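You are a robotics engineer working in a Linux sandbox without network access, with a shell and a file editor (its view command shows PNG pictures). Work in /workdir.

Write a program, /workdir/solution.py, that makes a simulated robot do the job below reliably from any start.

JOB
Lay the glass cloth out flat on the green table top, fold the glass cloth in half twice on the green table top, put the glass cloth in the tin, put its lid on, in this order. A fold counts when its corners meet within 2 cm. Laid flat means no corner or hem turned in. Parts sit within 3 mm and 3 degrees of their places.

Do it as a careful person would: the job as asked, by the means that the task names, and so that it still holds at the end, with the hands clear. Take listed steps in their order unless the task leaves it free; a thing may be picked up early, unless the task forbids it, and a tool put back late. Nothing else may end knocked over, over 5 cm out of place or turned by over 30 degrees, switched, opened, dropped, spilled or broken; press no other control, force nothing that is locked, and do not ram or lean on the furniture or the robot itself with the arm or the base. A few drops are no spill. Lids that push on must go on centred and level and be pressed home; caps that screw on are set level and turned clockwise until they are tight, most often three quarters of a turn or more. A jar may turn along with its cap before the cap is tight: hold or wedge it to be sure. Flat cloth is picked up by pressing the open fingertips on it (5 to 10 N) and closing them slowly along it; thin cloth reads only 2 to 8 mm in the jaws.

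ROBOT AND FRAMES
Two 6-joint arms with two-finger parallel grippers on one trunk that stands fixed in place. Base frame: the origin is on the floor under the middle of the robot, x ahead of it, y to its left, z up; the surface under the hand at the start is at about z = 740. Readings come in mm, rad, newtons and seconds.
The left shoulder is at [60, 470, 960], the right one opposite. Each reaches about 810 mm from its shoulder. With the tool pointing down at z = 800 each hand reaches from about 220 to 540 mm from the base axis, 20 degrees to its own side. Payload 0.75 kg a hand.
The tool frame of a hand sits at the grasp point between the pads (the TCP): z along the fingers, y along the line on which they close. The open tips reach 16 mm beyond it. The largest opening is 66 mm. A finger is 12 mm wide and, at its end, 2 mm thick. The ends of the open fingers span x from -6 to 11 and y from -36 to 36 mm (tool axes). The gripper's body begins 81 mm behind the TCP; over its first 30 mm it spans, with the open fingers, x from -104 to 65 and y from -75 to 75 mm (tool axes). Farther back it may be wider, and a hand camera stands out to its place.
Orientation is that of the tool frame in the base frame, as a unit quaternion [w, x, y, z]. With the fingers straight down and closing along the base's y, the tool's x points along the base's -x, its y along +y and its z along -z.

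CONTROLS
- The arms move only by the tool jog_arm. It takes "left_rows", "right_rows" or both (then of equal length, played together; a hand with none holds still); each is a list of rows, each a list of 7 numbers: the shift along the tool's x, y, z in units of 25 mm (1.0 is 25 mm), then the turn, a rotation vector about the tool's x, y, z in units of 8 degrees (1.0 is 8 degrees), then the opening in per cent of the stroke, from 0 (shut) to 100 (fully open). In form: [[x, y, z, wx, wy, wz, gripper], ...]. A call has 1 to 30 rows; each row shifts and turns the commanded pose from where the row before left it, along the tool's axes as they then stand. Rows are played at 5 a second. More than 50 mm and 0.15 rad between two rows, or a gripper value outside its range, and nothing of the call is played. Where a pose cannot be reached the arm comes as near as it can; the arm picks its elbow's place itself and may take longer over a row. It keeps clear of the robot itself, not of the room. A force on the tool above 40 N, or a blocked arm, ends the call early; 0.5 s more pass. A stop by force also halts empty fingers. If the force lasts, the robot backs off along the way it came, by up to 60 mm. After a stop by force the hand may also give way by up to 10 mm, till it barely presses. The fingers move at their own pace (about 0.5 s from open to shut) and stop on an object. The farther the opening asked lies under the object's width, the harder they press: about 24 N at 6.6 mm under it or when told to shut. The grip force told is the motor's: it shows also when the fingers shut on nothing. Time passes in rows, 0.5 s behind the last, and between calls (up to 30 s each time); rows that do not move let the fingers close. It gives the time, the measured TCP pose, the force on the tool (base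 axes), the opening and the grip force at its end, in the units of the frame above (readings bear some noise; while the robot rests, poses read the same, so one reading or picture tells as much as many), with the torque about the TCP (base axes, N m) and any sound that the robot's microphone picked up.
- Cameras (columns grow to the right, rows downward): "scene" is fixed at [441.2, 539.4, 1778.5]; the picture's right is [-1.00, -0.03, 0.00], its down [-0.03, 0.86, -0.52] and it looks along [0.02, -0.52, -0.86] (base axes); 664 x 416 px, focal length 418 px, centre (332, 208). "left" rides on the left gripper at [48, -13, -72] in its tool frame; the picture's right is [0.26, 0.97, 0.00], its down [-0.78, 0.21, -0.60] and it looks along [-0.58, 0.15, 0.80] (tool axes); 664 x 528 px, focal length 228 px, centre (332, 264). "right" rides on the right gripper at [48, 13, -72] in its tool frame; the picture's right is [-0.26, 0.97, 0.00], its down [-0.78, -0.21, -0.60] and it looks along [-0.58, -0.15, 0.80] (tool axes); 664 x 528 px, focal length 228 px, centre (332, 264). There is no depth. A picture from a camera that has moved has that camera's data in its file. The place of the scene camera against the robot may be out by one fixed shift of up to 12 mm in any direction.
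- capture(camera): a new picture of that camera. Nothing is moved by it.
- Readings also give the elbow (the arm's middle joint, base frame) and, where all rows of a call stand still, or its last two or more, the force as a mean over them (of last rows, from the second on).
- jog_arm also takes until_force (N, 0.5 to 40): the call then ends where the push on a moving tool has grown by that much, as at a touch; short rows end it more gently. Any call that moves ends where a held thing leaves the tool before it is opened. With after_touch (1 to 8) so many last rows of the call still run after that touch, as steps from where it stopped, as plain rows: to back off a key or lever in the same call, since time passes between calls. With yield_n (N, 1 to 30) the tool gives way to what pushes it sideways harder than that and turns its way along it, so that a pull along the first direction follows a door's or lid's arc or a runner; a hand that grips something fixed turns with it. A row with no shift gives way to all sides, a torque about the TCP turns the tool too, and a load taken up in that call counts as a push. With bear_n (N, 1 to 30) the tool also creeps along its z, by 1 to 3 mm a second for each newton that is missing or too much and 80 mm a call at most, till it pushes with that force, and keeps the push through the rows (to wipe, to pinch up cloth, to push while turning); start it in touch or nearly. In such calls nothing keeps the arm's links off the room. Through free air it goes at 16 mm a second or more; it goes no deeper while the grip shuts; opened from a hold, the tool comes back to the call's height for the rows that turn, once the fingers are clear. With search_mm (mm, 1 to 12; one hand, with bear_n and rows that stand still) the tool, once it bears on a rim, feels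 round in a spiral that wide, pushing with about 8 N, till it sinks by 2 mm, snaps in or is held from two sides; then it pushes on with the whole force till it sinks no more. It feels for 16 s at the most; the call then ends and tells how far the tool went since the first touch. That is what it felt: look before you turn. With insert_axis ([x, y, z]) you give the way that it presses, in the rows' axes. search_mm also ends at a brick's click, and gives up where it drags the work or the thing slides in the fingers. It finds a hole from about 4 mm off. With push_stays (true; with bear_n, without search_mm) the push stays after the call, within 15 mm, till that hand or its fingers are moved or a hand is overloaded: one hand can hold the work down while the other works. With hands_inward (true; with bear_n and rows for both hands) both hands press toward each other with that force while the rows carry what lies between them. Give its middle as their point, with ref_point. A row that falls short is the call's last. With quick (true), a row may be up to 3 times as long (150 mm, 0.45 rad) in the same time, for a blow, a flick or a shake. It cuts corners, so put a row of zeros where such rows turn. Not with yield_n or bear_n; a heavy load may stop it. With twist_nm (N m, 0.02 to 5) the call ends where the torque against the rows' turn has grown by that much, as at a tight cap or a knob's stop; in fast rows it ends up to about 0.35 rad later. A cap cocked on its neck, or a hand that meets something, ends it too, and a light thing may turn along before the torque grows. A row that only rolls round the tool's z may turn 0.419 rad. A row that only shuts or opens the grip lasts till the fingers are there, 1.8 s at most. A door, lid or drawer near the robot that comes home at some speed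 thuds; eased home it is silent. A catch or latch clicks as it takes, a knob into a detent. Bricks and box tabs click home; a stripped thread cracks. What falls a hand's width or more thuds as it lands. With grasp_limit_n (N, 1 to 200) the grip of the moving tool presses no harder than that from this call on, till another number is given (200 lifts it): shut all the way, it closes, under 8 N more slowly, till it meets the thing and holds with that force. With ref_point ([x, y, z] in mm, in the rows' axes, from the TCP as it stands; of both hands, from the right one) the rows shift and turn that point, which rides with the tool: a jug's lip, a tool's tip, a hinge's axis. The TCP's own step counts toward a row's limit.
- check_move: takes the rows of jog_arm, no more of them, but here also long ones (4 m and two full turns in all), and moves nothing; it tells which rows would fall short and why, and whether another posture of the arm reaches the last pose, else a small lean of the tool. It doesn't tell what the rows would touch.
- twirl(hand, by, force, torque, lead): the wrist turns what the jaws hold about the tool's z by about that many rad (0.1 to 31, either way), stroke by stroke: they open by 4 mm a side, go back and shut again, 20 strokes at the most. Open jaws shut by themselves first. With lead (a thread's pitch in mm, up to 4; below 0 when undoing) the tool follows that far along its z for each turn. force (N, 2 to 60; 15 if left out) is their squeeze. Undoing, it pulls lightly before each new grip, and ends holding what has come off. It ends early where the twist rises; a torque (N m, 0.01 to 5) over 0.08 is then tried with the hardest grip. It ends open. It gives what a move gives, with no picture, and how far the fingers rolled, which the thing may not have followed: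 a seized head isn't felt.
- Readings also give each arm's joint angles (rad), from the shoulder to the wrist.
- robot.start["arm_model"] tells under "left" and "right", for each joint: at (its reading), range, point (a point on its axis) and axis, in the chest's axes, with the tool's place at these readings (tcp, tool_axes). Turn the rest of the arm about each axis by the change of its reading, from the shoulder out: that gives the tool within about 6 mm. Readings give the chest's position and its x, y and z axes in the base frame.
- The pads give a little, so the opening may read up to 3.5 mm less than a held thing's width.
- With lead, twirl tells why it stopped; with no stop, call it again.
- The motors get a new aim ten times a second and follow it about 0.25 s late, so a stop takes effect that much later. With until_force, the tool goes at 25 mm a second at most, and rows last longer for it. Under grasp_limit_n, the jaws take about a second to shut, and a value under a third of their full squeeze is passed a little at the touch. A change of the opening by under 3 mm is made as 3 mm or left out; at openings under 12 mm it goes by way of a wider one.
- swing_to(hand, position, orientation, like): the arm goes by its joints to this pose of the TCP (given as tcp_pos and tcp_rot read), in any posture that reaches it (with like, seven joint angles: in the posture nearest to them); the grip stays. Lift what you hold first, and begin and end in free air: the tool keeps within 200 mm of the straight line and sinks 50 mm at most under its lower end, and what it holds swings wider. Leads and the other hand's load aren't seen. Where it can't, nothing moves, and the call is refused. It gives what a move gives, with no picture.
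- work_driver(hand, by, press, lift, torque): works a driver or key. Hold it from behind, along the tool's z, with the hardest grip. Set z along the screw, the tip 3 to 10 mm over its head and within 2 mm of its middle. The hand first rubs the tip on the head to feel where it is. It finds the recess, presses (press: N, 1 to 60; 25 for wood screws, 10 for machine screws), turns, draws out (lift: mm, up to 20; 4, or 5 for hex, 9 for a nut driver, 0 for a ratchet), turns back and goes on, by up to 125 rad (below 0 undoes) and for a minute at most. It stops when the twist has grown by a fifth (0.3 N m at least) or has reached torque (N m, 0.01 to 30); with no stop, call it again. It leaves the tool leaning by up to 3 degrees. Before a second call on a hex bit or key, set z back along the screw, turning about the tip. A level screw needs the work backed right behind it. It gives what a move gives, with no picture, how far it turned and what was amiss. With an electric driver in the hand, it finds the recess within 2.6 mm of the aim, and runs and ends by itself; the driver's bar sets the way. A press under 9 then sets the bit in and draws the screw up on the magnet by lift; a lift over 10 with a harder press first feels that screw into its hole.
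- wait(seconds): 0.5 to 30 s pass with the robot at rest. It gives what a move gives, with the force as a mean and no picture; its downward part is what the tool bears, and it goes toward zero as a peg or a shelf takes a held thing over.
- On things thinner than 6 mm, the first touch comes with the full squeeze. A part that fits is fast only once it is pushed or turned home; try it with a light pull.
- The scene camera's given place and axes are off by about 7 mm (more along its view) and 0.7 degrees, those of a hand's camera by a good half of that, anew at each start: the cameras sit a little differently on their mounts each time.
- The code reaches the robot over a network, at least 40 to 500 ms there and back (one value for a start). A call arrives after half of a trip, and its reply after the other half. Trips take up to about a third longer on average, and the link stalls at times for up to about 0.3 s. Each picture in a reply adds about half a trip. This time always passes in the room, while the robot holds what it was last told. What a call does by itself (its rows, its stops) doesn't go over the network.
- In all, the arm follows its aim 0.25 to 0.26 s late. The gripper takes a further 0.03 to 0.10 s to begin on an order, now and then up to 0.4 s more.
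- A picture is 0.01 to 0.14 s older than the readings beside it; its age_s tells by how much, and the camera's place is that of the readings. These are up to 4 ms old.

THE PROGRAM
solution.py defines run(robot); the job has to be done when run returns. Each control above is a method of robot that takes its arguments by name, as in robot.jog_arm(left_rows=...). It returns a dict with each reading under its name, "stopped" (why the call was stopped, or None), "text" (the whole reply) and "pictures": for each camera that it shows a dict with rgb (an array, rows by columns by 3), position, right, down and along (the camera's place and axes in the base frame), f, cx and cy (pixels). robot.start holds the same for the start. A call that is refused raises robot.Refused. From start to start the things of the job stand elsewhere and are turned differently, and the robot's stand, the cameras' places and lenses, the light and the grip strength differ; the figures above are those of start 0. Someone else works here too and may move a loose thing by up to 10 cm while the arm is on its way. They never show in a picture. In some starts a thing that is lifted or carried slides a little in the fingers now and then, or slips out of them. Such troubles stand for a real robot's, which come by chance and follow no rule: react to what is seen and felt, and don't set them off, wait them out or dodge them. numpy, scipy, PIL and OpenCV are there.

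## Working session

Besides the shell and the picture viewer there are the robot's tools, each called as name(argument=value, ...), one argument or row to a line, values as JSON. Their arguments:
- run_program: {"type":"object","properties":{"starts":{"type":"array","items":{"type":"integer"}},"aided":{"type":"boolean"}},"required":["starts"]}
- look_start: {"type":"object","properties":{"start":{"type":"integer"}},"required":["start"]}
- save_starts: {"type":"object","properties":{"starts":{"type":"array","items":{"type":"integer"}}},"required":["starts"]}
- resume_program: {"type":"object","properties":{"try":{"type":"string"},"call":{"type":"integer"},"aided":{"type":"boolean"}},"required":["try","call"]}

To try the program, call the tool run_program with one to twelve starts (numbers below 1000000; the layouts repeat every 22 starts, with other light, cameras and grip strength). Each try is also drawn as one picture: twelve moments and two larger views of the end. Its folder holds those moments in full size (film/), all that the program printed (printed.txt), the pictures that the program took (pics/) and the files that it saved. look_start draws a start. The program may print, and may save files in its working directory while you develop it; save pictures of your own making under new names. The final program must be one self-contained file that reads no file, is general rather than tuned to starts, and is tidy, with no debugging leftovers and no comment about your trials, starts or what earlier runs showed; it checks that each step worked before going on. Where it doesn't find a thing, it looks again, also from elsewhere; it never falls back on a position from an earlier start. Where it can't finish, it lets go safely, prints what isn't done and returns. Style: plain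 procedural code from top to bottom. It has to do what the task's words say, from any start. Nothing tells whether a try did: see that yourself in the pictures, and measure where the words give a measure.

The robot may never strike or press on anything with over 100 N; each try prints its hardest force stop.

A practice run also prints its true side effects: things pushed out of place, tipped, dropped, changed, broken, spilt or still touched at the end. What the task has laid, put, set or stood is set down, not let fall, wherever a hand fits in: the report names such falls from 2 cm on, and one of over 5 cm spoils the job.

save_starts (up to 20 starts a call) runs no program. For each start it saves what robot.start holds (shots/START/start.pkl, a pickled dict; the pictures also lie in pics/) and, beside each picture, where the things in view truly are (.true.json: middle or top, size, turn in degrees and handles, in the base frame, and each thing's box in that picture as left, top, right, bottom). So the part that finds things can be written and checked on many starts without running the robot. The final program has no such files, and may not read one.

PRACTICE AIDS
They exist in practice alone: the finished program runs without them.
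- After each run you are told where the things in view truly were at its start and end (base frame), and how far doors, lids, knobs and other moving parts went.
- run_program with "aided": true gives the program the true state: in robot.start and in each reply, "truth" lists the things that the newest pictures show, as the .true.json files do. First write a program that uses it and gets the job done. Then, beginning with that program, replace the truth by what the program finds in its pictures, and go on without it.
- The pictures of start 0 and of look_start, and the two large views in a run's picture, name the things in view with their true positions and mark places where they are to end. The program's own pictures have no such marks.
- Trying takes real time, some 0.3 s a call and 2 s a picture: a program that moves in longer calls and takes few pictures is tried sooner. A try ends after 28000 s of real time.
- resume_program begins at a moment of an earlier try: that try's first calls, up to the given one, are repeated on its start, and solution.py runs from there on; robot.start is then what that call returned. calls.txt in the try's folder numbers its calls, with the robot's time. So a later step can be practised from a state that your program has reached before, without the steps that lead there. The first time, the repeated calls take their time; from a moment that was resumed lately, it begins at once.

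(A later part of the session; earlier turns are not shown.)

```bash
cd /workdir && ls dev dev/parts runs && cat dev/build.sh && cat dev/parts/p1.py
```

```text
dev:
build.sh
c1.py
c2.py
c3.py
c4.py
c5.py
c6.py
dbg.py
dl.py
e1.py
e2.py
e3.py
e4.py
lib0.py
m.py
off.py
parts
sol.py
summ.py
t1.py
t2.py
t3.py
t4.py
v1.py
x1.py
x2.py

dev/parts:
p1.py
p2.py
p3.py
p4.py
p5.py
p9.py

runs:
003_start1
004_start1
004_start10
004_start3
004_start4
005_start0
005_start1
005_start10
005_start2
005_start3
005_start4
005_start5
005_start6
005_start7
005_start8
005_start9
006_start11
006_start12
006_start13
006_start14
006_start15
006_start16
006_start17
006_start18
006_start19
006_start20
006_start21
007_start1
007_start6
007_start8
008_start0
008_start1
008_start13
008_start16
008_start18
008_start2
008_start20
008_start3
008_start4
008_start5
008_start7
008_start9
009_start3
010_start3
011_start3
#!/bin/bash
# build.sh [final|extra.py]
cd /workdir
if [ "$1" = final ]; then cat dev/parts/p*.py | grep -v '#D$' > solution.py
else cat dev/parts/p*.py dev/dbg.py $1 > solution.py; fi
cp solution.py dev/sol.py; python3 -c "import ast;ast.parse(open('solution.py').read())"
"""Lay the glass cloth flat, fold it twice, put it in the tin and put the lid on.

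Lengths are in mm and angles in degrees; places are in the base frame. The pose
of a hand is the point between its fingertips together with the tool's axes.
"""
import cv2
import numpy as np
from scipy.ndimage import gaussian_filter1d, map_coordinates
from scipy.optimize import least_squares
from scipy.spatial.transform import Rotation

HANDS = ("left", "right")
SIDE = {"left": 1.0, "right": -1.0}
OTHER = {"left": "right", "right": "left"}
UP = np.array([0.0, 0.0, 1.0])

# The arms and their grippers.
UPPER_ARM, FOREARM, WRIST_TO_TCP = 305.9, 300.0, 200.0
STROKE = 66.0
TIP = np.array([4.0, 0.0, 16.0])
GRIPPER_HULL = np.array([[x, s * y, z] for s in (1, -1) for x, y, z in (
    (70, 38, -58), (82, 38, -80), (50, 30, -58), (20, 75, -81), (-20, 75, -81),
    (-104, 25, -81), (18, 45, -40), (-18, 45, -40))], float)
STAND_FRONT, STAND_TOP = 163.0, 835.0

# The things of the job.
TABLE = 740.0
CLOTH = 346.0
TIN_HALF, TIN_RIM = 112.7, 790.0
LID_HALF, LID_PLATE, KNOB_TOP, KNOB_WIDTH = 114.0, 751.0, 774.0, 24.0

state = {}


class Unfinished(Exception):
    """A step of the job cannot be done."""


# ---------------------------------------------------------------- geometry

def unit(v):
    return np.asarray(v, float) / (np.linalg.norm(v) + 1e-9)


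def at(xy, z):
    return np.array([xy[0], xy[1], z], float)


def direction(angle):
    return np.array([np.cos(np.radians(angle)), np.sin(np.radians(angle))])


def bearing(v):
    return np.degrees(np.arctan2(v[1], v[0]))


def wrapped(angle, period=360.0):
    return (angle + period / 2) % period - period / 2


def about_z(angle):
    return Rotation.from_euler("z", angle, degrees=True).as_matrix()


def tool_axes(heading, tilt=0.0):
    """Fingers down, leaning by tilt toward heading and closing across it."""
    lean = Rotation.from_euler("ZY", [heading, -tilt], degrees=True).as_matrix()
    return lean @ np.diag([-1.0, 1.0, -1.0])


# ---------------------------------------------------------------- arm model

def azimuth(hand, place):
    return bearing(np.asarray(place)[:2] - state["shoulder"][hand][:2])


def joint_lines(hand, tcp, axes):
    """Axis and a point on it for each of the six joints, from the shoulder out."""
    shoulder = state["shoulder"][hand]
    wrist = tcp - WRIST_TO_TCP * axes[:, 2]
    arm = wrist - shoulder
    out, span = unit(at(arm, 0)), np.linalg.norm(arm)
    cosine = (span ** 2 + UPPER_ARM ** 2 - FOREARM ** 2) / (2 * span * UPPER_ARM)
    rise = np.arctan2(arm[2], arm @ out) + np.arccos(min(cosine, 1.0))
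    elbow = shoulder + UPPER_ARM * (np.cos(rise) * out + np.sin(rise) * UP)
    forearm, across = unit(wrist - elbow), np.cross(UP, out)
    return [(UP, shoulder), (across, shoulder), (across, elbow), (forearm, wrist),
            (unit(np.cross(forearm, axes[:, 2])), wrist), (axes[:, 2], wrist)]


def within_reach(hand, tip, axes, margin=0.0):
    lines = joint_lines(hand, tip - axes @ TIP, axes)
    (_, shoulder), (across, _), (_, elbow), (forearm, wrist), (bend, _), _ = lines
    return (np.linalg.norm(wrist - shoulder) < 586 - margin
            and elbow[2] > shoulder[2] + 60
            and -0.5 < forearm @ axes[:, 2] < 0.975 and bend @ across > 0.25)


def misalignment(lines, offsets):
    """Rigid motion of the tool that results from offsets of the joint readings."""
    turn, shift = np.eye(3), np.zeros(3)
    for (axis, point), offset in list(zip(lines, offsets))[::-1]:
        step = cv2.Rodrigues(np.radians(offset) * axis)[0]
        turn, shift = step @ turn, step @ (shift - point) + point
    return turn, shift


def read_pose(hand):
    w, x, y, z = state["readings"][hand + "_tcp_rot"]
    return (np.array(state["readings"][hand + "_tcp_pos"], float),
            Rotation.from_quat([x, y, z, w]).as_matrix())


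def corrected(hand, tcp, axes):
    turn, shift = misalignment(joint_lines(hand, tcp, axes), state["offsets"][hand])
    return turn @ (tcp + axes @ TIP) + shift, turn @ axes


def pose_of(hand):
    """Where the fingertips truly are."""
    return corrected(hand, *read_pose(hand))


def aim_of(hand):
    """Where the fingertips were last sent."""
    return corrected(hand, *state["aim"][hand])


def as_read(hand, tip, axes):
    """The readings at which the fingertips truly have this pose."""
    tcp, read = tip - axes @ TIP, axes
    for _ in range(4):
        turn, shift = misalignment(joint_lines(hand, tcp, read), state["offsets"][hand])
        tcp, read = turn.T @ (tip - axes @ TIP - shift), turn.T @ axes
    return tcp, read


def clear_of_things(tip, axes):
    """Whether the gripper's body stays off the table, the stand and the tin."""
    body = tip + (GRIPPER_HULL - TIP) @ axes.T
    if body[:, 2].min() < TABLE + 14:
        return False
    if np.any((body[:, 0] < STAND_FRONT) & (body[:, 2] < STAND_TOP)):
        return False
    if "tin" not in state:
        return True
    body = np.vstack([body, tip, tip - 40 * axes[:, 2]])
    over_tin = square_distance(body[:, :2], state["tin"]) < TIN_HALF + 12
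    return not np.any(over_tin & (body[:, 2] < TIN_RIM + 8))


def square_distance(points, place):
    """Half the side of the square about place (x, y, yaw) on which each point lies."""
    return np.abs((points - place[:2]) @ about_z(place[2])[:2, :2]).max(axis=-1)


def least_tilt(hand, tip, heading, low=0, high=45, margin=0.0):
    """The most upright tilt with which the hand gets there, or None."""
    for tilt in range(low, high + 1, 3):
        axes = tool_axes(heading, tilt)
        if within_reach(hand, tip, axes, margin):
            return tilt if clear_of_things(tip, axes) else None
    return None


# ---------------------------------------------------------------- moving

def grip_width(hand):
    return state["readings"][hand + "_grip_width"]


def follow(paths, speed=240.0, rest=0, **options):
    """Take hands through their waypoints (tip, axes, opening); None keeps a value.

    The hands' paths have equally many waypoints and are played together.
    Returns False if the motion was stopped early.
    """
    rows = {hand: [] for hand in paths}
    for waypoints in zip(*paths.values()):
        legs, count = {}, 1
        for hand, (tip, axes, opening) in zip(paths, waypoints):
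            last_tip, last_axes = aim_of(hand)
            goal = as_read(hand, last_tip if tip is None else np.asarray(tip, float),
                           last_axes if axes is None else axes)
            start = state["aim"][hand]
            shift = goal[0] - start[0]
            turn = Rotation.from_matrix(start[1].T @ goal[1]).as_rotvec()
            count = max(count, int(np.linalg.norm(shift) / (speed / 5)) + 1,
                        int(np.degrees(np.linalg.norm(turn)) / 8.4) + 1)
            legs[hand] = (start[1], shift, turn)
            state["aim"][hand] = goal
            if opening is not None:
                state["opening"][hand] = min(100.0, 100.0 * opening / STROKE)
        for hand, (axes, shift, turn) in legs.items():
            for _ in range(count):
                row = [*(axes.T @ shift / count / 25), *(np.degrees(turn) / count / 8)]
                rows[hand].append([float(v) for v in row + [state["opening"][hand]]])
                axes = axes @ cv2.Rodrigues(turn / count)[0]
    for hand in rows:
        rows[hand] += [[0.0] * 6 + [float(state["opening"][hand])]] * rest
    for first in range(0, len(next(iter(rows.values()))), 30):
        batch = {hand + "_rows": rows[hand][first:first + 30] for hand in rows}
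        state["readings"] = state["robot"].jog_arm(**batch, **options)
        if state["readings"]["stopped"]:
            break
    arrived = not state["readings"]["stopped"]
    for hand in paths:
        if not arrived or np.linalg.norm(read_pose(hand)[0] - state["aim"][hand][0]) > 45:
            note("LOST", hand, state["readings"]["stopped"], read_pose(hand)[0], state["aim"][hand][0], state["readings"]["text"][:300])  #D
            state["aim"][hand] = read_pose(hand)
            arrived = False
    trace(paths)  #D
    return arrived


def move(goals, speed=240.0, rest=0, **options):
    return follow({hand: [goal] for hand, goal in goals.items()}, speed, rest, **options)


def set_grip(hands, opening):
    return move({hand: (None, None, opening) for hand in hands}, rest=2)


def home_in(goals, tolerance=1.5, tries=3):
    """Bring resting fingertips onto their goals, which friction and weight hold them off.

    A goal without a height leaves the height as it is.
    """
    for _ in range(tries):
        steps = {}
        for hand, goal in goals.items():
            miss = np.zeros(3)
            miss[:len(goal)] = goal - pose_of(hand)[0][:len(goal)]
            if np.linalg.norm(miss) > tolerance:
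                steps[hand] = (aim_of(hand)[0] + miss, None, None)
        if not steps or not move(steps, speed=100):
            break


def travel(goals, height=880.0):
    """Go to poses (tip, axes, opening) by way of a height that clears everything."""
    paths = {}
    for hand, (tip, axes, opening) in goals.items():
        here, here_axes = aim_of(hand)
        far = np.linalg.norm(tip[:2] - here[:2]) > 60
        rise, over = (at(p, max(p[2], height)) if far else p for p in (here, tip))
        paths[hand] = [(rise, here_axes, None), (over, axes, opening), (tip, axes, opening)]
    return follow(paths)


def park(hands):
    """Take hands back over the stand, out of the scene camera's view of the table."""
    return travel({hand: (np.array([150.0, SIDE[hand] * 200, 930.0]),
                          tool_axes(-SIDE[hand] * 70), STROKE) for hand in hands}, height=920.0)
```

```bash
cd /workdir && cat dev/parts/p2.py dev/parts/p3.py
```

```text
# ---------------------------------------------------------------- pictures

def colour_classes(shot):
    """Sort the pixels into green table, blue tinware and white or red cloth."""
    smooth = cv2.GaussianBlur(shot["rgb"].astype(np.float32), (0, 0), 0.7)
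    log = np.log(smooth + 6)
    green = log[..., 1] - (log[..., 0] + log[..., 2]) / 2
    blue = log[..., 2] - log[..., 0]
    table = (green > 0.14) & (smooth[..., 1] > 70)
    if shot["camera"] not in state["table colour"] or table.mean() > 0.2:
        state["table colour"][shot["camera"]] = [
            np.median(channel[table]) for channel in (green, blue, smooth[..., 1])]
    green0, blue0, light = state["table colour"][shot["camera"]]
    shot["smooth"], shot["light"] = smooth, light
    shot["green"] = (green > green0 - 0.11) & (smooth[..., 1] > 0.2 * light)
    shot["blue"] = ~shot["green"] & (blue > blue0 + 0.14) & (smooth[..., 2] > 0.12 * light)
    shot["white"] = ~shot["green"] & (blue < blue0 + 0.06) & (smooth.max(axis=2) > 0.55 * light)


def prepare(camera, picture):
    shot = {"camera": camera, "rgb": picture["rgb"], "f": picture["f"],
            "centre": np.array([picture["cx"], picture["cy"]], float),
            "position": np.array(picture["position"], float),
            "axes": np.array([picture[k] for k in ("right", "down", "along")], float).T}
    colour_classes(shot)
    if camera in HANDS:
        shot["tcp"], shot["tool"] = read_pose(camera)
        shot["lines"] = joint_lines(camera, shot["tcp"], shot["tool"])
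        if grip_width(camera) > 60:
            measure_mount(shot)
    return shot


def snap(camera):
    reply = state["robot"].capture(camera=camera)
    record(camera, reply)  #D
    return prepare(camera, reply["pictures"][camera])


def camera_pose(shot):
    """The calibrated place and axes of the camera that took the picture."""
    camera = shot["camera"]
    offsets = state["offsets"][camera]
    if camera == "scene":
        turn = cv2.Rodrigues(np.radians(offsets[3:]))[0]
        return shot["position"] + offsets[:3], turn @ shot["axes"]
    turn, shift = misalignment(shot["lines"], offsets)
    position = shot["position"] + shot["tool"] @ state["mount"][camera]
    return turn @ position + shift, turn @ shot["axes"]


def project(shot, points, camera=None):
    position, axes = camera or camera_pose(shot)
    seen = (points - position) @ axes
    return seen[..., :2] / np.maximum(seen[..., 2:], 1.0) * shot["f"] + shot["centre"]


def on_plane(shot, pixels, z):
    """Where the rays through these pixels meet the level plane at height z."""
    position, axes = camera_pose(shot)
    flat = (np.atleast_2d(pixels) - shot["centre"]) / shot["f"]
    rays = np.c_[flat, np.ones(len(flat))] @ axes.T
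    return position[:2] + rays[:, :2] * (z - position[2]) / np.minimum(rays[:, 2:], -0.05)


def measure_mount(shot):
    """Learn how the camera sits on its hand from the open fingertips in the picture."""
    hand = shot["camera"]
    half = grip_width(hand) / 2 + 0.5
    tips = shot["tcp"] + np.array([[8.6, half, 16.7], [8.6, -half, 16.7]]) @ shot["tool"].T

    def seen_with(mount):
        return project(shot, tips, (shot["position"] + shot["tool"] @ mount, shot["axes"]))

    nominal, found = seen_with(np.zeros(3)), []
    for pixel, opposite in zip(nominal, nominal[::-1]):
        left, top = (pixel - 32).astype(int)
        window = shot["smooth"][top:top + 65, left:left + 65].max(axis=2)
        dark, bright = np.percentile(window, [6, 65])
        if dark > 0.6 * bright:
            return
        rows, cols = np.nonzero(largest_blob(window < (dark + bright) / 2))
        end = np.argmax(0.6 * np.sign(opposite[0] - pixel[0]) * cols - rows)
        if min(cols[end], rows[end], 64 - cols[end]) < 3:
            return
        found.append([left + cols[end] + 0.5, top + rows[end] + 0.5])
    fit = least_squares(lambda mount: (seen_with(mount) - found).ravel(), np.zeros(3))
    if np.abs(fit.fun).max() < 2 and np.linalg.norm(fit.x) < 14:
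        state["mounts seen"][hand].append(fit.x)
        state["mount"][hand] = np.median(state["mounts seen"][hand], axis=0)


def largest_blob(mask):
    count, labels, stats, _ = cv2.connectedComponentsWithStats(mask.astype(np.uint8))
    return labels == 1 + np.argmax(stats[1:, 4]) if count > 1 else mask


def outlines(mask):
    found, _ = cv2.findContours(mask.astype(np.uint8), cv2.RETR_EXTERNAL, cv2.CHAIN_APPROX_NONE)
    return sorted((c[:, 0] for c in found), key=cv2.contourArea, reverse=True)


def viewpoint(hand, target, distance, heading=None, low=0):
    """A pose from which the hand's camera sees the target clear of the fingers."""
    headings = [azimuth(hand, target)] if heading is None else [heading, azimuth(hand, target)]
    for heading in headings:
        for tilt in range(low, 66, 3):
            axes = tool_axes(heading, tilt)
            lens = target - distance * axes @ unit([-0.085, 0.0, 1.0])
            tip = lens + axes @ (TIP - [48.0, 0.0, -72.0])
            if within_reach(hand, tip, axes):
                return tip, axes, STROKE
    raise Unfinished("a place is too far off to look at")


# ---------------------------------------------------------------- tin and lid

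def solid(kind, place, lift=0.0):
    """Corners of the tin or of the lid's plate, standing at place (x, y, yaw)."""
    if kind == "tin":
        quarter, levels = [(TIN_HALF - 4.5, TIN_HALF), (TIN_HALF, TIN_HALF - 4.5)], (TABLE, TIN_RIM)
    else:
        quarter, levels = [(LID_HALF, LID_HALF)], (LID_PLATE - 2, LID_PLATE + 0.5)
    corners = np.array([[sx * x, sy * y, z + lift] for x, y in quarter
                        for sx in (1, -1) for sy in (1, -1) for z in levels])
    return corners @ about_z(place[2]).T + at(place, 0)


def hull_distance(corners, pixels):
    """Signed distance of each pixel from the convex outline of the corners."""
    hull = corners[cv2.convexHull(corners.astype(np.float32), returnPoints=False)[:, 0]]
    sides = np.roll(hull, -1, axis=0) - hull
    normals = np.c_[sides[:, 1], -sides[:, 0]] / np.linalg.norm(sides, axis=1)[:, None]
    return (pixels @ normals.T - (normals * hull).sum(axis=1)).max(axis=1)


def blue_edge(shot, outline):
    """The parts of a blue blob's outline that border on the table, to a fraction of a pixel."""
    along = np.roll(outline, -4, axis=0) - np.roll(outline, 4, axis=0)
    normals = np.c_[-along[:, 1], along[:, 0]] / (np.linalg.norm(along, axis=1)[:, None] + 1e-9)
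    probes = outline[:, None] + np.arange(-3, 4.1, 0.5)[:, None] * normals[:, None]
    rows, cols = probes[..., 1], probes[..., 0]
    blueness = shot["smooth"][..., 2] - shot["smooth"][..., 1]
    profile = map_coordinates(blueness, [rows, cols], order=1, mode="nearest")
    inner, outer = profile[:, :2].mean(axis=1), profile[:, -2:].mean(axis=1)
    on_table = map_coordinates(shot["green"].astype(np.uint8), [rows[:, -1], cols[:, -1]], order=0)
    share = np.clip((profile - outer[:, None]) / (inner - outer + 1e-6)[:, None], 0, 1)
    edge = outline + (share.sum(axis=1) * 0.5 - 3.25)[:, None] * normals + 0.5
    return edge[(on_table > 0) & (inner - outer > 15)]


def shows_knob(shot, place):
    """Whether there is something dark where the knob of a lid at this place would be."""
    def brightness(radius, heights):
        probes = np.array([at(place[:2] + radius * direction(angle), z)
                           for angle in range(0, 360, 30) for z in heights])
        return map_coordinates(shot["smooth"][..., 2], project(shot, probes).T[::-1] - 0.5, order=1)

    note("knob", shot["camera"], place, np.percentile(brightness(6, (756, 764, 772)), 30) / np.median(brightness(45, [751])))  #D
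    return np.percentile(brightness(6, (756, 764, 772)), 30) < 0.8 * np.median(brightness(45, [751]))


def find(shot, kind, near=None):
    """Fit the tin or the lid to the picture. Returns (place, edge pixels) or None."""
    top = TIN_RIM if kind == "tin" else LID_PLATE
    blobs = [c for c in outlines(shot["blue"]) if cv2.contourArea(c) > 150]
    edges = np.vstack([np.zeros((0, 2))] + [blue_edge(shot, c) for c in blobs])
    best = None
    for blob in blobs[:4]:
        spread = on_plane(shot, blob, top).astype(np.float32)
        middle, size, yaw = cv2.minAreaRect(spread)
        starts = [np.array([*middle, yaw])] if 120 < max(size) < 400 else []
        if near is not None and np.median(square_distance(spread, near)) < 170:
            starts.append(np.array(near, float))
        for place in starts:
            for reach in (190, 165):
                edge = edges[square_distance(on_plane(shot, edges, top), place) < reach]
                if len(edge) < 60:
                    break
                edge = edge[::len(edge) // 150 + 1]
                fit = least_squares(lambda p: hull_distance(project(shot, solid(kind, p)), edge),
                                    place, loss="soft_l1", f_scale=0.5)
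                place = fit.x
            else:
                scale = np.linalg.norm(camera_pose(shot)[0] - at(place, top)) / shot["f"]
                misfit = np.percentile(np.abs(fit.fun), 70) * scale
                local = (on_plane(shot, edge, top) - place[:2]) @ about_z(place[2])[:2, :2]
                sure = 0.1 < np.mean(np.abs(local[:, 0]) > np.abs(local[:, 1])) < 0.9
                if near is None:
                    likely = shows_knob(shot, place) == (kind == "lid")
                else:
                    likely = np.linalg.norm(place[:2] - near[:2]) < 150
                if sure and likely and misfit < 18 and (best is None or misfit < best[0]):
                    best = (misfit, place, edge[np.abs(fit.fun) * scale < 3 * misfit + 3])
    note("find", shot["camera"], kind, best and best[:2], best and len(best[2]))  #D
    return best and best[1:]


def calibrate():
    """Fit the scene camera's pose and the joints' offsets to all sightings of tin and lid.

    A sighting is a thing at rest with its edges in pictures from several cameras.
    """
    sightings, cameras = state["sightings"], ("scene",) + HANDS
    spread = np.array([7, 7, 8, 0.45, 0.45, 0.45] + [1.5, 0.6, 0.6, 3.5, 2.5, 4.0] * 2)
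    working = {}
    for hand in HANDS:
        tcp = at(state["shoulder"][hand][:2] + 500 * direction(-SIDE[hand] * 40), TABLE + 20)
        working[hand] = tcp, joint_lines(hand, tcp, tool_axes(0))

    def misfits(values):
        state["offsets"].update(zip(cameras, values[:18].reshape(3, 6)))
        terms = [0.3 * values[:18] / spread]
        for hand, (tcp, lines) in working.items():
            turn, shift = misalignment(lines, state["offsets"][hand])
            terms.append(0.3 * (turn @ tcp + shift - tcp) / 4.0)
        for sighting, place in zip(sightings, values[18:].reshape(-1, 3)):
            sighting["place"] = place
            for shot, edge in sighting["views"]:
                error = hull_distance(project(shot, solid(sighting["kind"], place)), edge)
                terms.append(error / (1 + error ** 2) ** 0.25 * np.sqrt(25 / len(edge)))
        return np.concatenate(terms)

    first = np.concatenate([state["offsets"][c] for c in cameras] + [s["place"] for s in sightings])
    fit = least_squares(misfits, first, max_nfev=25)
    misfits(fit.x)
    note("calibrated", state["offsets"], state["mount"], [s["place"] for s in sightings], fit.cost)  #D


def find_table(shot):
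    """The green top's extent: least and greatest x and y."""
    green = cv2.morphologyEx(shot["green"].astype(np.uint8), cv2.MORPH_OPEN, np.ones((5, 5)))
    rim = on_plane(shot, outlines(green)[0] + 0.5, TABLE)
    return np.percentile(rim, [3, 97], axis=0)


# ---------------------------------------------------------------- seeing the cloth

def table_view(shots, centre, half, cell, z=TABLE + 2):
    """A plan of the table about centre, each cell from the picture that sees it best.

    It holds the cloth's outline in steps of 1 mm, counter-clockwise, and for each
    point of it whether bare table is seen beside it.
    """
    steps = np.arange(-half, half + cell / 2, cell)
    grid = np.dstack(np.meshgrid(centre[0] + steps, centre[1] + steps, [z]))
    best, share = np.zeros((2,) + grid.shape[:2])
    picture = np.zeros(grid.shape, np.uint8)  #D
    for shot in shots:
        pixels = (project(shot, grid) - 0.5).astype(np.float32)
        known = cv2.morphologyEx((shot["white"] | shot["green"]).astype(np.uint8),
                                 cv2.MORPH_OPEN, np.ones((3, 3)))
        white, green = (cv2.remap((shot[name] * known).astype(np.float32), pixels, None,
                                  cv2.INTER_LINEAR) for name in ("white", "green"))
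        ray = camera_pose(shot)[0] - grid
        merit = (white + green > 0.8) * ray[..., 2] ** 2 / np.linalg.norm(ray, axis=2) ** 3
        picture[(merit > best) | (best == 0)] = cv2.remap(shot["rgb"], pixels, None, cv2.INTER_LINEAR)[(merit > best) | (best == 0)]  #D
        share = np.where(merit > best, white / (white + green + 1e-6), share)
        best = np.maximum(best, merit)
    on_top = np.all((grid[..., :2] > state["top"][0] + 2) & (grid[..., :2] < state["top"][1] - 2), axis=2)
    view = {"origin": grid[0, 0, :2], "cell": cell, "known": (best > 0) & on_top, "outline": None}
    view["rgb"] = picture  #D
    cloth = (view["known"] & (share > 0.5)).astype(np.uint8)
    bare = (view["known"] & (share <= 0.5)).astype(np.uint8)
    size = 2 * int(1 + 4 / cell) + 1
    cloth = cv2.morphologyEx(cloth, cv2.MORPH_CLOSE, np.ones((size, size))) & (1 - bare)
    blobs = outlines(cloth)
    if not blobs or cv2.contourArea(blobs[0]) * cell ** 2 < 400:
        return view
    ring = blobs[0][::-1]
    seen = cv2.dilate(bare, np.ones((5, 5)))[ring[:, 1], ring[:, 0]]
    ring = gaussian_filter1d(view["origin"] + cell * ring, 0.8, axis=0, mode="wrap")
    arc = np.r_[0, np.cumsum(np.linalg.norm(np.diff(ring, axis=0), axis=1))]
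    even = np.arange(0.0, arc[-1])
    view["outline"] = np.c_[np.interp(even, arc, ring[:, 0]), np.interp(even, arc, ring[:, 1])]
    view["seen"] = np.interp(even, arc, seen) > 0.5
    moments = cv2.moments(view["outline"].astype(np.float32))
    view["area"] = moments["m00"]
    view["centre"] = np.array([moments["m10"], moments["m01"]]) / moments["m00"]
    return view


def opening_angles(outline, span):
    """The inner angle at each point of an outline, between the points span mm either side."""
    ahead = np.roll(outline, -span, axis=0) - outline
    behind = np.roll(outline, span, axis=0) - outline
    angles = (bearing(behind.T) - bearing(ahead.T)) % 360
    return angles, bearing(ahead.T) + angles / 2


def corners_of(view, widest=150):
    """The pointed places of the cloth's outline."""
    outline = view["outline"]
    if outline is None:
        return []
    fine, _ = opening_angles(outline, 14)
    middle, inward = opening_angles(outline, 30)
    coarse, _ = opening_angles(outline, 60)
    pointed = (fine + middle) / 2
    corners = []
    for index in np.argsort(pointed):
        if pointed[index] > widest:
            break
        around = np.arange(index - 22, index + 23) % len(outline)
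        if pointed[index] <= pointed[around].min() and view["seen"][around[10:-10]].mean() > 0.8:
            corners.append({"place": outline[index], "inward": inward[index], "index": index,
                            "angles": np.array([fine[index], middle[index], coarse[index]])})
    return corners
```

```bash
cd /workdir && cat dev/parts/p4.py dev/parts/p5.py dev/parts/p9.py
```

```text
# ---------------------------------------------------------------- the lid

def locate(kind):
    """The rough place of the tin or lid: from the scene camera, else from the hands."""
    found = find(snap("scene"), kind)
    if not found:
        park(HANDS)
        found = find(snap("scene"), kind)
    for hand in HANDS:
        for y in (350, 150, -50):
            if not found:
                park([OTHER[hand]])
                travel({hand: viewpoint(hand, np.array([450.0, SIDE[hand] * y, TABLE]), 480)})
                found = find(snap(hand), kind)
    if not found:
        raise Unfinished("the %s is nowhere to be seen" % kind)
    return found[0]


def sight(kind, place, cameras):
    """Measure a thing with several cameras at once and calibrate them against it.

    Returns its place, or None if the first camera does not see it.
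    """
    views = []
    for camera in cameras:
        shot = snap(camera)
        found = find(shot, kind, place)
        if found:
            views.append((shot, found[1]))
            place = found[0] if camera == cameras[0] else place
        elif camera == cameras[0]:
            return None
    state["sightings"].append({"kind": kind, "place": place, "views": views})
    calibrate()
    true_thing("tin" if kind == "tin" else "tin lid")  #D
    return state["sightings"][-1]["place"]


def measure_lid(hand, place):
    """Look at the lid from above with one hand and from the side with the other."""
    for _ in range(3):
        target = at(place, LID_PLATE)
        travel({hand: viewpoint(hand, target, 400),
                OTHER[hand]: viewpoint(OTHER[hand], target, 560, low=39)})
        seen = sight("lid", place, (hand, OTHER[hand], "scene"))
        if seen is not None:
            return seen
        place = locate("lid")
    raise Unfinished("the lid cannot be measured")


def measure_tin(place):
    for _ in range(3):
        travel({"right": viewpoint("right", at(place, TIN_RIM), 380)})
        seen = sight("tin", place, ("right",))
        if seen is not None and np.linalg.norm(seen[:2] - place[:2]) < 45:
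            state["tin"] = seen
            return
        place = locate("tin") if seen is None else seen
    raise Unfinished("the tin cannot be measured")


def holds_knob(hand):
    return abs(grip_width(hand) - KNOB_WIDTH) < 4.5


def take_knob(hand, place):
    """Grip the lid by its knob. Returns where the lid lay."""
    for _ in range(5):
        heading = azimuth(hand, place)
        tilt = least_tilt(hand, at(place, KNOB_TOP), heading, margin=12)
        if tilt is None:
            raise Unfinished("the lid is out of reach")
        axes = tool_axes(heading, tilt)
        travel({hand: (at(place, KNOB_TOP + 75), axes, STROKE)})
        found = find(snap(hand), "lid", place)
        true_thing("tin lid")  #D
        if not found or np.linalg.norm(found[0][:2] - place[:2]) > 25:
            place = found[0] if found else locate("lid")
            continue
        place = found[0]
        tip = at(place, KNOB_TOP - 9) + 8 * axes[:, 2]
        move({hand: (tip + 8 * UP, axes, STROKE)}, speed=150)
        home_in({hand: tip}, tolerance=2.0)
        set_grip([hand], 0)
        if holds_knob(hand):
            return place
        set_grip([hand], STROKE)
        move({hand: (tip + 90 * UP, axes, STROKE)})
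    raise Unfinished("the lid's knob cannot be gripped")


def lid_carried_to(hand, place, goals):
    """The hand's pose that puts the gripped lid on the first goal (x, y, yaw) within reach."""
    tip, axes = pose_of(hand)
    axes = aim_of(hand)[1]
    for goal in goals:
        turns = wrapped(goal[2] - place[2], 90) + np.array([0, -90, 90])
        wanted = azimuth(hand, goal) - bearing(-axes[:, 0])
        for turn in sorted(turns, key=lambda t: abs(wrapped(t - wanted))):
            end = at(goal, 0) + about_z(turn) @ (tip - at(place, 0)), about_z(turn) @ axes
            if within_reach(hand, *end) and within_reach(hand, end[0] + 30 * UP, end[1]):
                return end
    raise Unfinished("there is no place for the lid within reach")


def shift_lid(hand, place, goals):
    """Move the lid over the table to one of the goals, low enough not to fall."""
    for _ in range(4):
        place = take_knob(hand, place)
        tip, axes = lid_carried_to(hand, place, goals)
        follow({hand: [(aim_of(hand)[0] + 28 * UP, None, None), (tip + 24 * UP, axes, None)]}, speed=150)
        carried = holds_knob(hand)
        if carried:
            move({hand: (tip - 7 * UP, axes, None)}, speed=60)
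        set_grip([hand], STROKE)
        move({hand: (tip + 95 * UP, axes, STROKE)})
        found = find(snap(hand), "lid", at(tip, goals[0][2]))
        true_thing("tin lid")  #D
        place = found[0] if found else locate("lid")
        if np.linalg.norm(place[:2] - tip[:2]) < 25 and abs(wrapped(place[2] - goals[0][2], 90)) < 12:
            return place
    raise Unfinished("the lid cannot be moved")


def make_room():
    """Find the things, choose where the cloth is to lie and put the lid aside."""
    park(HANDS)
    lid, tin = locate("lid"), locate("tin")
    lid = measure_lid("left", lid)
    measure_tin(tin)
    state["top"] = find_table(snap("scene"))
    side = state["top"][1, 1] - LID_HALF - 18
    nearest = solid("tin", state["tin"])[:, 1].max() + CLOTH / 2 + 28
    state["middle"] = max(nearest, min(0.0, side - LID_HALF - CLOTH / 2 - 35))
    note("top", state["top"], "middle", state["middle"])  #D
    if solid("lid", lid)[:, 1].min() < state["middle"] + CLOTH / 2 + 45:
        y = min(side, state["middle"] + CLOTH / 2 + LID_HALF + 70)
        lid = shift_lid("left", lid, [np.array([x, y, 0.0]) for x in (450, 490, 410, 530, 570)])
    state["lid"] = lid


# ---------------------------------------------------------------- handling the cloth

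NEAR_HEM = 250.0
PINCH_OPENING, PINCH_DEPTH, PINCH_INSET = 40.0, 14.0, 22.0


def survey(centre=None):
    """Look at the whole cloth with both hands; returns its plan."""
    for attempt in range(4):
        if centre is None:
            if attempt:
                park(HANDS)
            view = table_view([snap("scene")], state["top"].mean(axis=0), 510, 3.0)
            if view["outline"] is None or view["area"] < 0.08 * CLOTH ** 2:
                continue
            centre = view["centre"]
        travel({hand: viewpoint(hand, at(centre + [0, SIDE[hand] * 85], TABLE), 370,
                                heading=-SIDE[hand] * 85, low=21) for hand in HANDS})
        view = table_view([snap(camera) for camera in HANDS + ("scene",)], centre, 330, 1.5)
        true_cloth("survey")  #D
        if view["outline"] is None or view["area"] < 0.12 * CLOTH ** 2:
            centre = None
        elif np.linalg.norm(view["centre"] - centre) > 70 and attempt < 3:
            centre = view["centre"]
        else:
            return view
    raise Unfinished("the cloth is nowhere to be seen")


def pinch_axes(hand, place, ridge):
    """Tool axes for a pinch whose ridge runs about along that bearing, and what they cost."""
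    best = None, np.inf
    for swing in range(-100, 101, 10):
        heading = azimuth(hand, place) + swing
        tilt = least_tilt(hand, at(place, TABLE), heading, margin=10)
        if tilt is not None:
            cost = tilt + 0.4 * abs(wrapped(heading - ridge, 180)) + 0.05 * abs(swing)
            if cost < best[1]:
                best = tool_axes(heading, tilt), cost
    return best


def hover(aims):
    """Hold the open hands over places on the table: aims maps a hand to (place, axes)."""
    travel({hand: (at(place, TABLE + 75) - at(axes[:, 2], 0) * 60, axes, STROKE)
            for hand, (place, axes) in aims.items()}, height=860.0)


def corner_below(hand, corner, radius):
    """Find a corner of the cloth again from close by, no farther off than radius."""
    view = table_view([snap(hand)], corner["place"], 110, 0.7)
    costs = [(np.linalg.norm(c["place"] - corner["place"]) + 0.3 * c["angles"][:2].mean()
              + 0.3 * abs(wrapped(c["inward"] - corner["inward"])), k, c)
             for k, c in enumerate(corners_of(view))
             if np.linalg.norm(c["place"] - corner["place"]) < radius
             and abs(wrapped(c["inward"] - corner["inward"])) < 75]
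    draw("hover" + hand[0], view, [corner["place"]], [(c["place"], c["place"] + 20 * direction(c["inward"])) for _, _, c in sorted(costs)[:1]])  #D
    note("corner", hand, corner["place"], costs and min(costs)[2])  #D
    return min(costs)[2] if costs else None


def holds_cloth(hand):
    return 0.35 < grip_width(hand) < 14


def pinch(aims, opening=None, depth=None):
    """Press the open fingertips on the cloth and close them; aims as for hover."""
    opening, depth = opening or PINCH_OPENING, depth or PINCH_DEPTH
    move({hand: (at(place, TABLE + 14), axes, opening) for hand, (place, axes) in aims.items()}, speed=150)
    home_in({hand: place for hand, (place, _) in aims.items()}, tolerance=2.0, tries=2)
    move({hand: (at(aim_of(hand)[0][:2] - 3 * direction(azimuth(hand, place)), TABLE - depth), None, None)
          for hand, (place, _) in aims.items()}, speed=50)
    note("pressed", {hand: pose_of(hand)[0] - at(place, TABLE) for hand, (place, _) in aims.items()})  #D
    [snap(hand) for hand in aims if PRESS_PICS]  #D
    set_grip(aims, 0)
    move({hand: (at(pose_of(hand)[0], TABLE + 35), None, None) for hand in aims}, speed=100)
    return all(holds_cloth(hand) for hand in aims)


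def let_go(hands):
    """Open the fingers just over the table and draw them up out of the cloth."""
    move({hand: (at(aim_of(hand)[0], TABLE + 2), None, None) for hand in hands}, speed=100)
    set_grip(hands, 36)
    move({hand: (at(aim_of(hand)[0], TABLE + 90), None, None) for hand in hands}, speed=150)


def carrying(hand, tip, heading):
    """A waypoint at tip, as upright and as near to that heading as the arm allows."""
    for share in (0.0, 0.35, 0.7, 1.0):
        turned = heading + share * wrapped(azimuth(hand, tip) - heading)
        tilt = least_tilt(hand, tip, turned, high=78)
        if tilt is not None:
            return tip, tool_axes(turned, tilt), None
    return None


def pair_at(x, z, span, heading=35.0):
    """Waypoints for both hands holding a hem across the middle, or None if out of reach."""
    goals = {hand: carrying(hand, np.array([x, state["middle"] + SIDE[hand] * span / 2, z]),
                            -SIDE[hand] * heading) for hand in HANDS}
    return goals if all(goals.values()) else None


def follow_pairs(pairs, speed):
    pairs = [pair for pair in pairs if pair]
    return follow({hand: [pair[hand] for pair in pairs] for hand in HANDS}, speed)


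# ---------------------------------------------------------------- laying it flat

def flatness_faults(view):
    """What keeps the cloth from counting as flat; empty if nothing does."""
    corners = sorted(corners_of(view, widest=125), key=lambda corner: corner["index"])
    if len(corners) != 4:
        return "%d corners show" % len(corners)
    outline, faults = view["outline"], []
    for corner, following in zip(corners, corners[1:] + corners[:1]):
        hem = following["place"] - corner["place"]
        stretch = np.roll(outline, -corner["index"], axis=0)
        stretch = stretch[:(following["index"] - corner["index"]) % len(outline)]
        bulge = (stretch - corner["place"]) @ unit([hem[1], -hem[0]])
        note("hem", np.linalg.norm(hem), bulge.min(), bulge.max(), corner["angles"])  #D
        if abs(np.linalg.norm(hem) - CLOTH) > 20 or np.abs(bulge).max() > 12:
            faults.append("a hem is short or bent")
        if corner["angles"][1] > 104:
            faults.append("a corner is blunt")
    return ", ".join(faults)


def bluntness(corner):
    return np.maximum(corner["angles"] - 95, 0).mean()


def grip_point(corner):
    return corner["place"] + PINCH_INSET * direction(corner["inward"])


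def choose_hem(view, luck):
    """The two corners most likely to end one hem, by hand, and the best single corner."""
    corners, around = corners_of(view), len(view["outline"])
    heaped = view["area"] < 0.42 * CLOTH ** 2
    for corner in corners:
        corner["doubt"] = (bluntness(corner) * (0.5 if heaped else 1.0) + luck()
                           + (corner["place"][0] - view["centre"][0]) * (0.4 if heaped else 0.0))
        corner["effort"] = {hand: pinch_axes(hand, grip_point(corner), corner["inward"])[1] for hand in HANDS}
    options = []
    for left in corners:
        for right in corners:
            gap = left["place"] - right["place"]
            apart = abs(wrapped(left["index"] - right["index"], around)) / around
            if 70 < np.linalg.norm(gap) < CLOTH + 25 and abs(wrapped(bearing(gap) - 90)) < 115:
                cost = left["doubt"] + right["doubt"] + 200 * max(abs(apart - 0.23) - 0.05, 0)
                effort = left["effort"]["left"] + right["effort"]["right"]
                options.append((cost + 0.15 * min(effort, 200) + 0.1 * abs(wrapped(bearing(gap) - 90)),
                                np.isfinite(effort), {"left": left, "right": right}))
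    options.sort(key=lambda option: option[0])
    note("options", [(o[0], o[1], o[2]["left"]["place"], o[2]["right"]["place"]) for o in options[:3]])  #D
    draw("survey", view, [c["place"] for c in corners], [(o[2]["left"]["place"], o[2]["right"]["place"]) for o in options[:1]])  #D
    for cost, reachable, pair in options:
        if reachable and cost < options[0][0] + 15:
            return pair
    return None


def take_corner(hand, corner, radius=35):
    """Look closely at a corner and pinch it, farther in if the first try comes up empty."""
    for extra in (0, 10):
        axes, _ = pinch_axes(hand, grip_point(corner), corner["inward"])
        if axes is None:
            return False
        hover({hand: (grip_point(corner), axes)})
        corner = corner_below(hand, corner, radius)
        if corner is None:
            return False
        place = grip_point(corner) + extra * direction(corner["inward"])
        axes, _ = pinch_axes(hand, place, corner["inward"])
        if axes is not None and pinch({hand: (place, axes)}):
            return True
    return False


def pull_cloth(view, luck):
    """Draw the cloth by one corner to where both hands reach it, which also opens it."""
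    goal = np.array([430.0, state["middle"] / 2])
    way = goal - view["centre"]
    way = way if np.linalg.norm(way) > 40 else 90 * direction(180 + 6 * luck())
    options = []
    for corner in corners_of(view, widest=165):
        for hand in HANDS:
            end = corner["place"] + way + 25 * unit(way)
            end = np.array([max(end[0], NEAR_HEM + 30), end[1]])
            effort = pinch_axes(hand, grip_point(corner), corner["inward"])[1]
            if np.isfinite(effort) and carrying(hand, at(end, TABLE + 5), azimuth(hand, end)):
                lead = (corner["place"] - view["centre"]) @ unit(way)
                options.append((0.3 * (bluntness(corner) + effort) - lead + luck(), hand, corner, end))
    if not options:
        raise Unfinished("the cloth is out of reach")
    _, hand, corner, end = min(options, key=lambda option: option[0])
    note("pull", hand, corner["place"], end)  #D
    park([OTHER[hand]])
    if take_corner(hand, corner):
        move({hand: carrying(hand, at(end, TABLE + 30), azimuth(hand, end))}, speed=150)
        let_go([hand])
    return view["centre"] + way


def take_hem(pair):
    """Pinch both corners, the less distinct first. Returns the distance between the hands."""
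    first, second = sorted(HANDS, key=lambda hand: -bluntness(pair[hand]))
    gap = pair[first]["place"] - pair[second]["place"]
    clear = at(pair[second]["place"] - unit(gap) * 130, TABLE + 180)
    clear[0] = max(clear[0], NEAR_HEM)
    waiting = carrying(second, clear, azimuth(second, clear))
    travel({second: waiting}) if waiting else park([second])
    if not take_corner(first, pair[first]):
        return None
    if np.linalg.norm(gap) < 230:
        aside = at(pair[second]["place"] + 215 * unit(gap), TABLE + 70)
        move({first: carrying(first, aside, azimuth(first, aside)) or (aside, None, None)}, speed=150)
    if not take_corner(second, pair[second], radius=35 if np.linalg.norm(gap) >= 230 else 70):
        let_go([first])
        return None
    return np.linalg.norm(pose_of("left")[0] - pose_of("right")[0])


def stretch_hem(span):
    """Lift the cloth clear of the table and part the hands until it is taut."""
    follow_pairs([pair_at(440, TABLE + 170, span - 15), pair_at(520, TABLE + 400, span - 15)], 240)
    while span < CLOTH + 50 and all(holds_cloth(hand) for hand in HANDS):
        span += 24 if span < CLOTH - 70 else 14
        follow_pairs([pair_at(520, TABLE + 400, span)], 120)
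        reached = pose_of("left")[0][1] - pose_of("right")[0][1]
        note("span", span, reached, span - reached)  #D
        if span - reached > 15:
            return reached
    return span


def lay_down(span):
    """Drag the hanging cloth onto the table, from far to near, and let go."""
    far = next(x for x in range(720, 400, -20) if pair_at(x, TABLE + 390, span))
    follow_pairs([pair_at(far, TABLE + 390, span)], 200)
    true_cloth("hang", True)  #D
    end = NEAR_HEM + 14
    follow_pairs([pair_at(far - 10, TABLE + 350, span)]
                 + [pair_at(end + (far - end) * share, TABLE + z, span, 45) for share, z in
                    ((0.75, 255), (0.5, 150), (0.25, 60), (0.1, 25), (0.0, 12))], 200)
    let_go(HANDS)


def lay_flat():
    """Hang the cloth by a hem and drag it out, until it lies flat. Returns its plan."""
    generator = np.random.default_rng(0)
    centre = None
    for attempt in range(FLAT_TRIES):
        def luck():
            return generator.normal(0, 3.0 * attempt)

        view = survey(centre)
        faults = flatness_faults(view)
        note("ROUND", attempt, "area", view["area"] / CLOTH ** 2, faults)  #D
        if not faults:
            draw("flat", view)  #D
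            return view
        pair = choose_hem(view, luck)
        if pair is None:
            centre = pull_cloth(view, luck)
            continue
        span, centre = take_hem(pair), view["centre"]
        if span:
            span = stretch_hem(span)
            if not all(holds_cloth(hand) for hand in HANDS):
                note("SLIPPED")  #D
            lay_down(span)
            centre = np.array([NEAR_HEM + CLOTH / 2, state["middle"]])
    raise Unfinished("the cloth does not come to lie flat")


# ---------------------------------------------------------------- the job

def begin(robot):
    start = robot.start
    state.clear()
    state.update({"robot": robot, "readings": start, "sightings": [], "table colour": {},
                  "offsets": {camera: np.zeros(6) for camera in ("scene",) + HANDS},
                  "mount": {hand: np.zeros(3) for hand in HANDS},
                  "mounts seen": {hand: [] for hand in HANDS}})
    state["shoulder"] = {hand: np.add(start["chest position"], start["arm_model"][hand]["point"][1])
                         for hand in HANDS}
    state["aim"] = {hand: read_pose(hand) for hand in HANDS}
    state["opening"] = {hand: 100.0 for hand in HANDS}
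    for hand in HANDS:
        prepare(hand, start["pictures"][hand])
```

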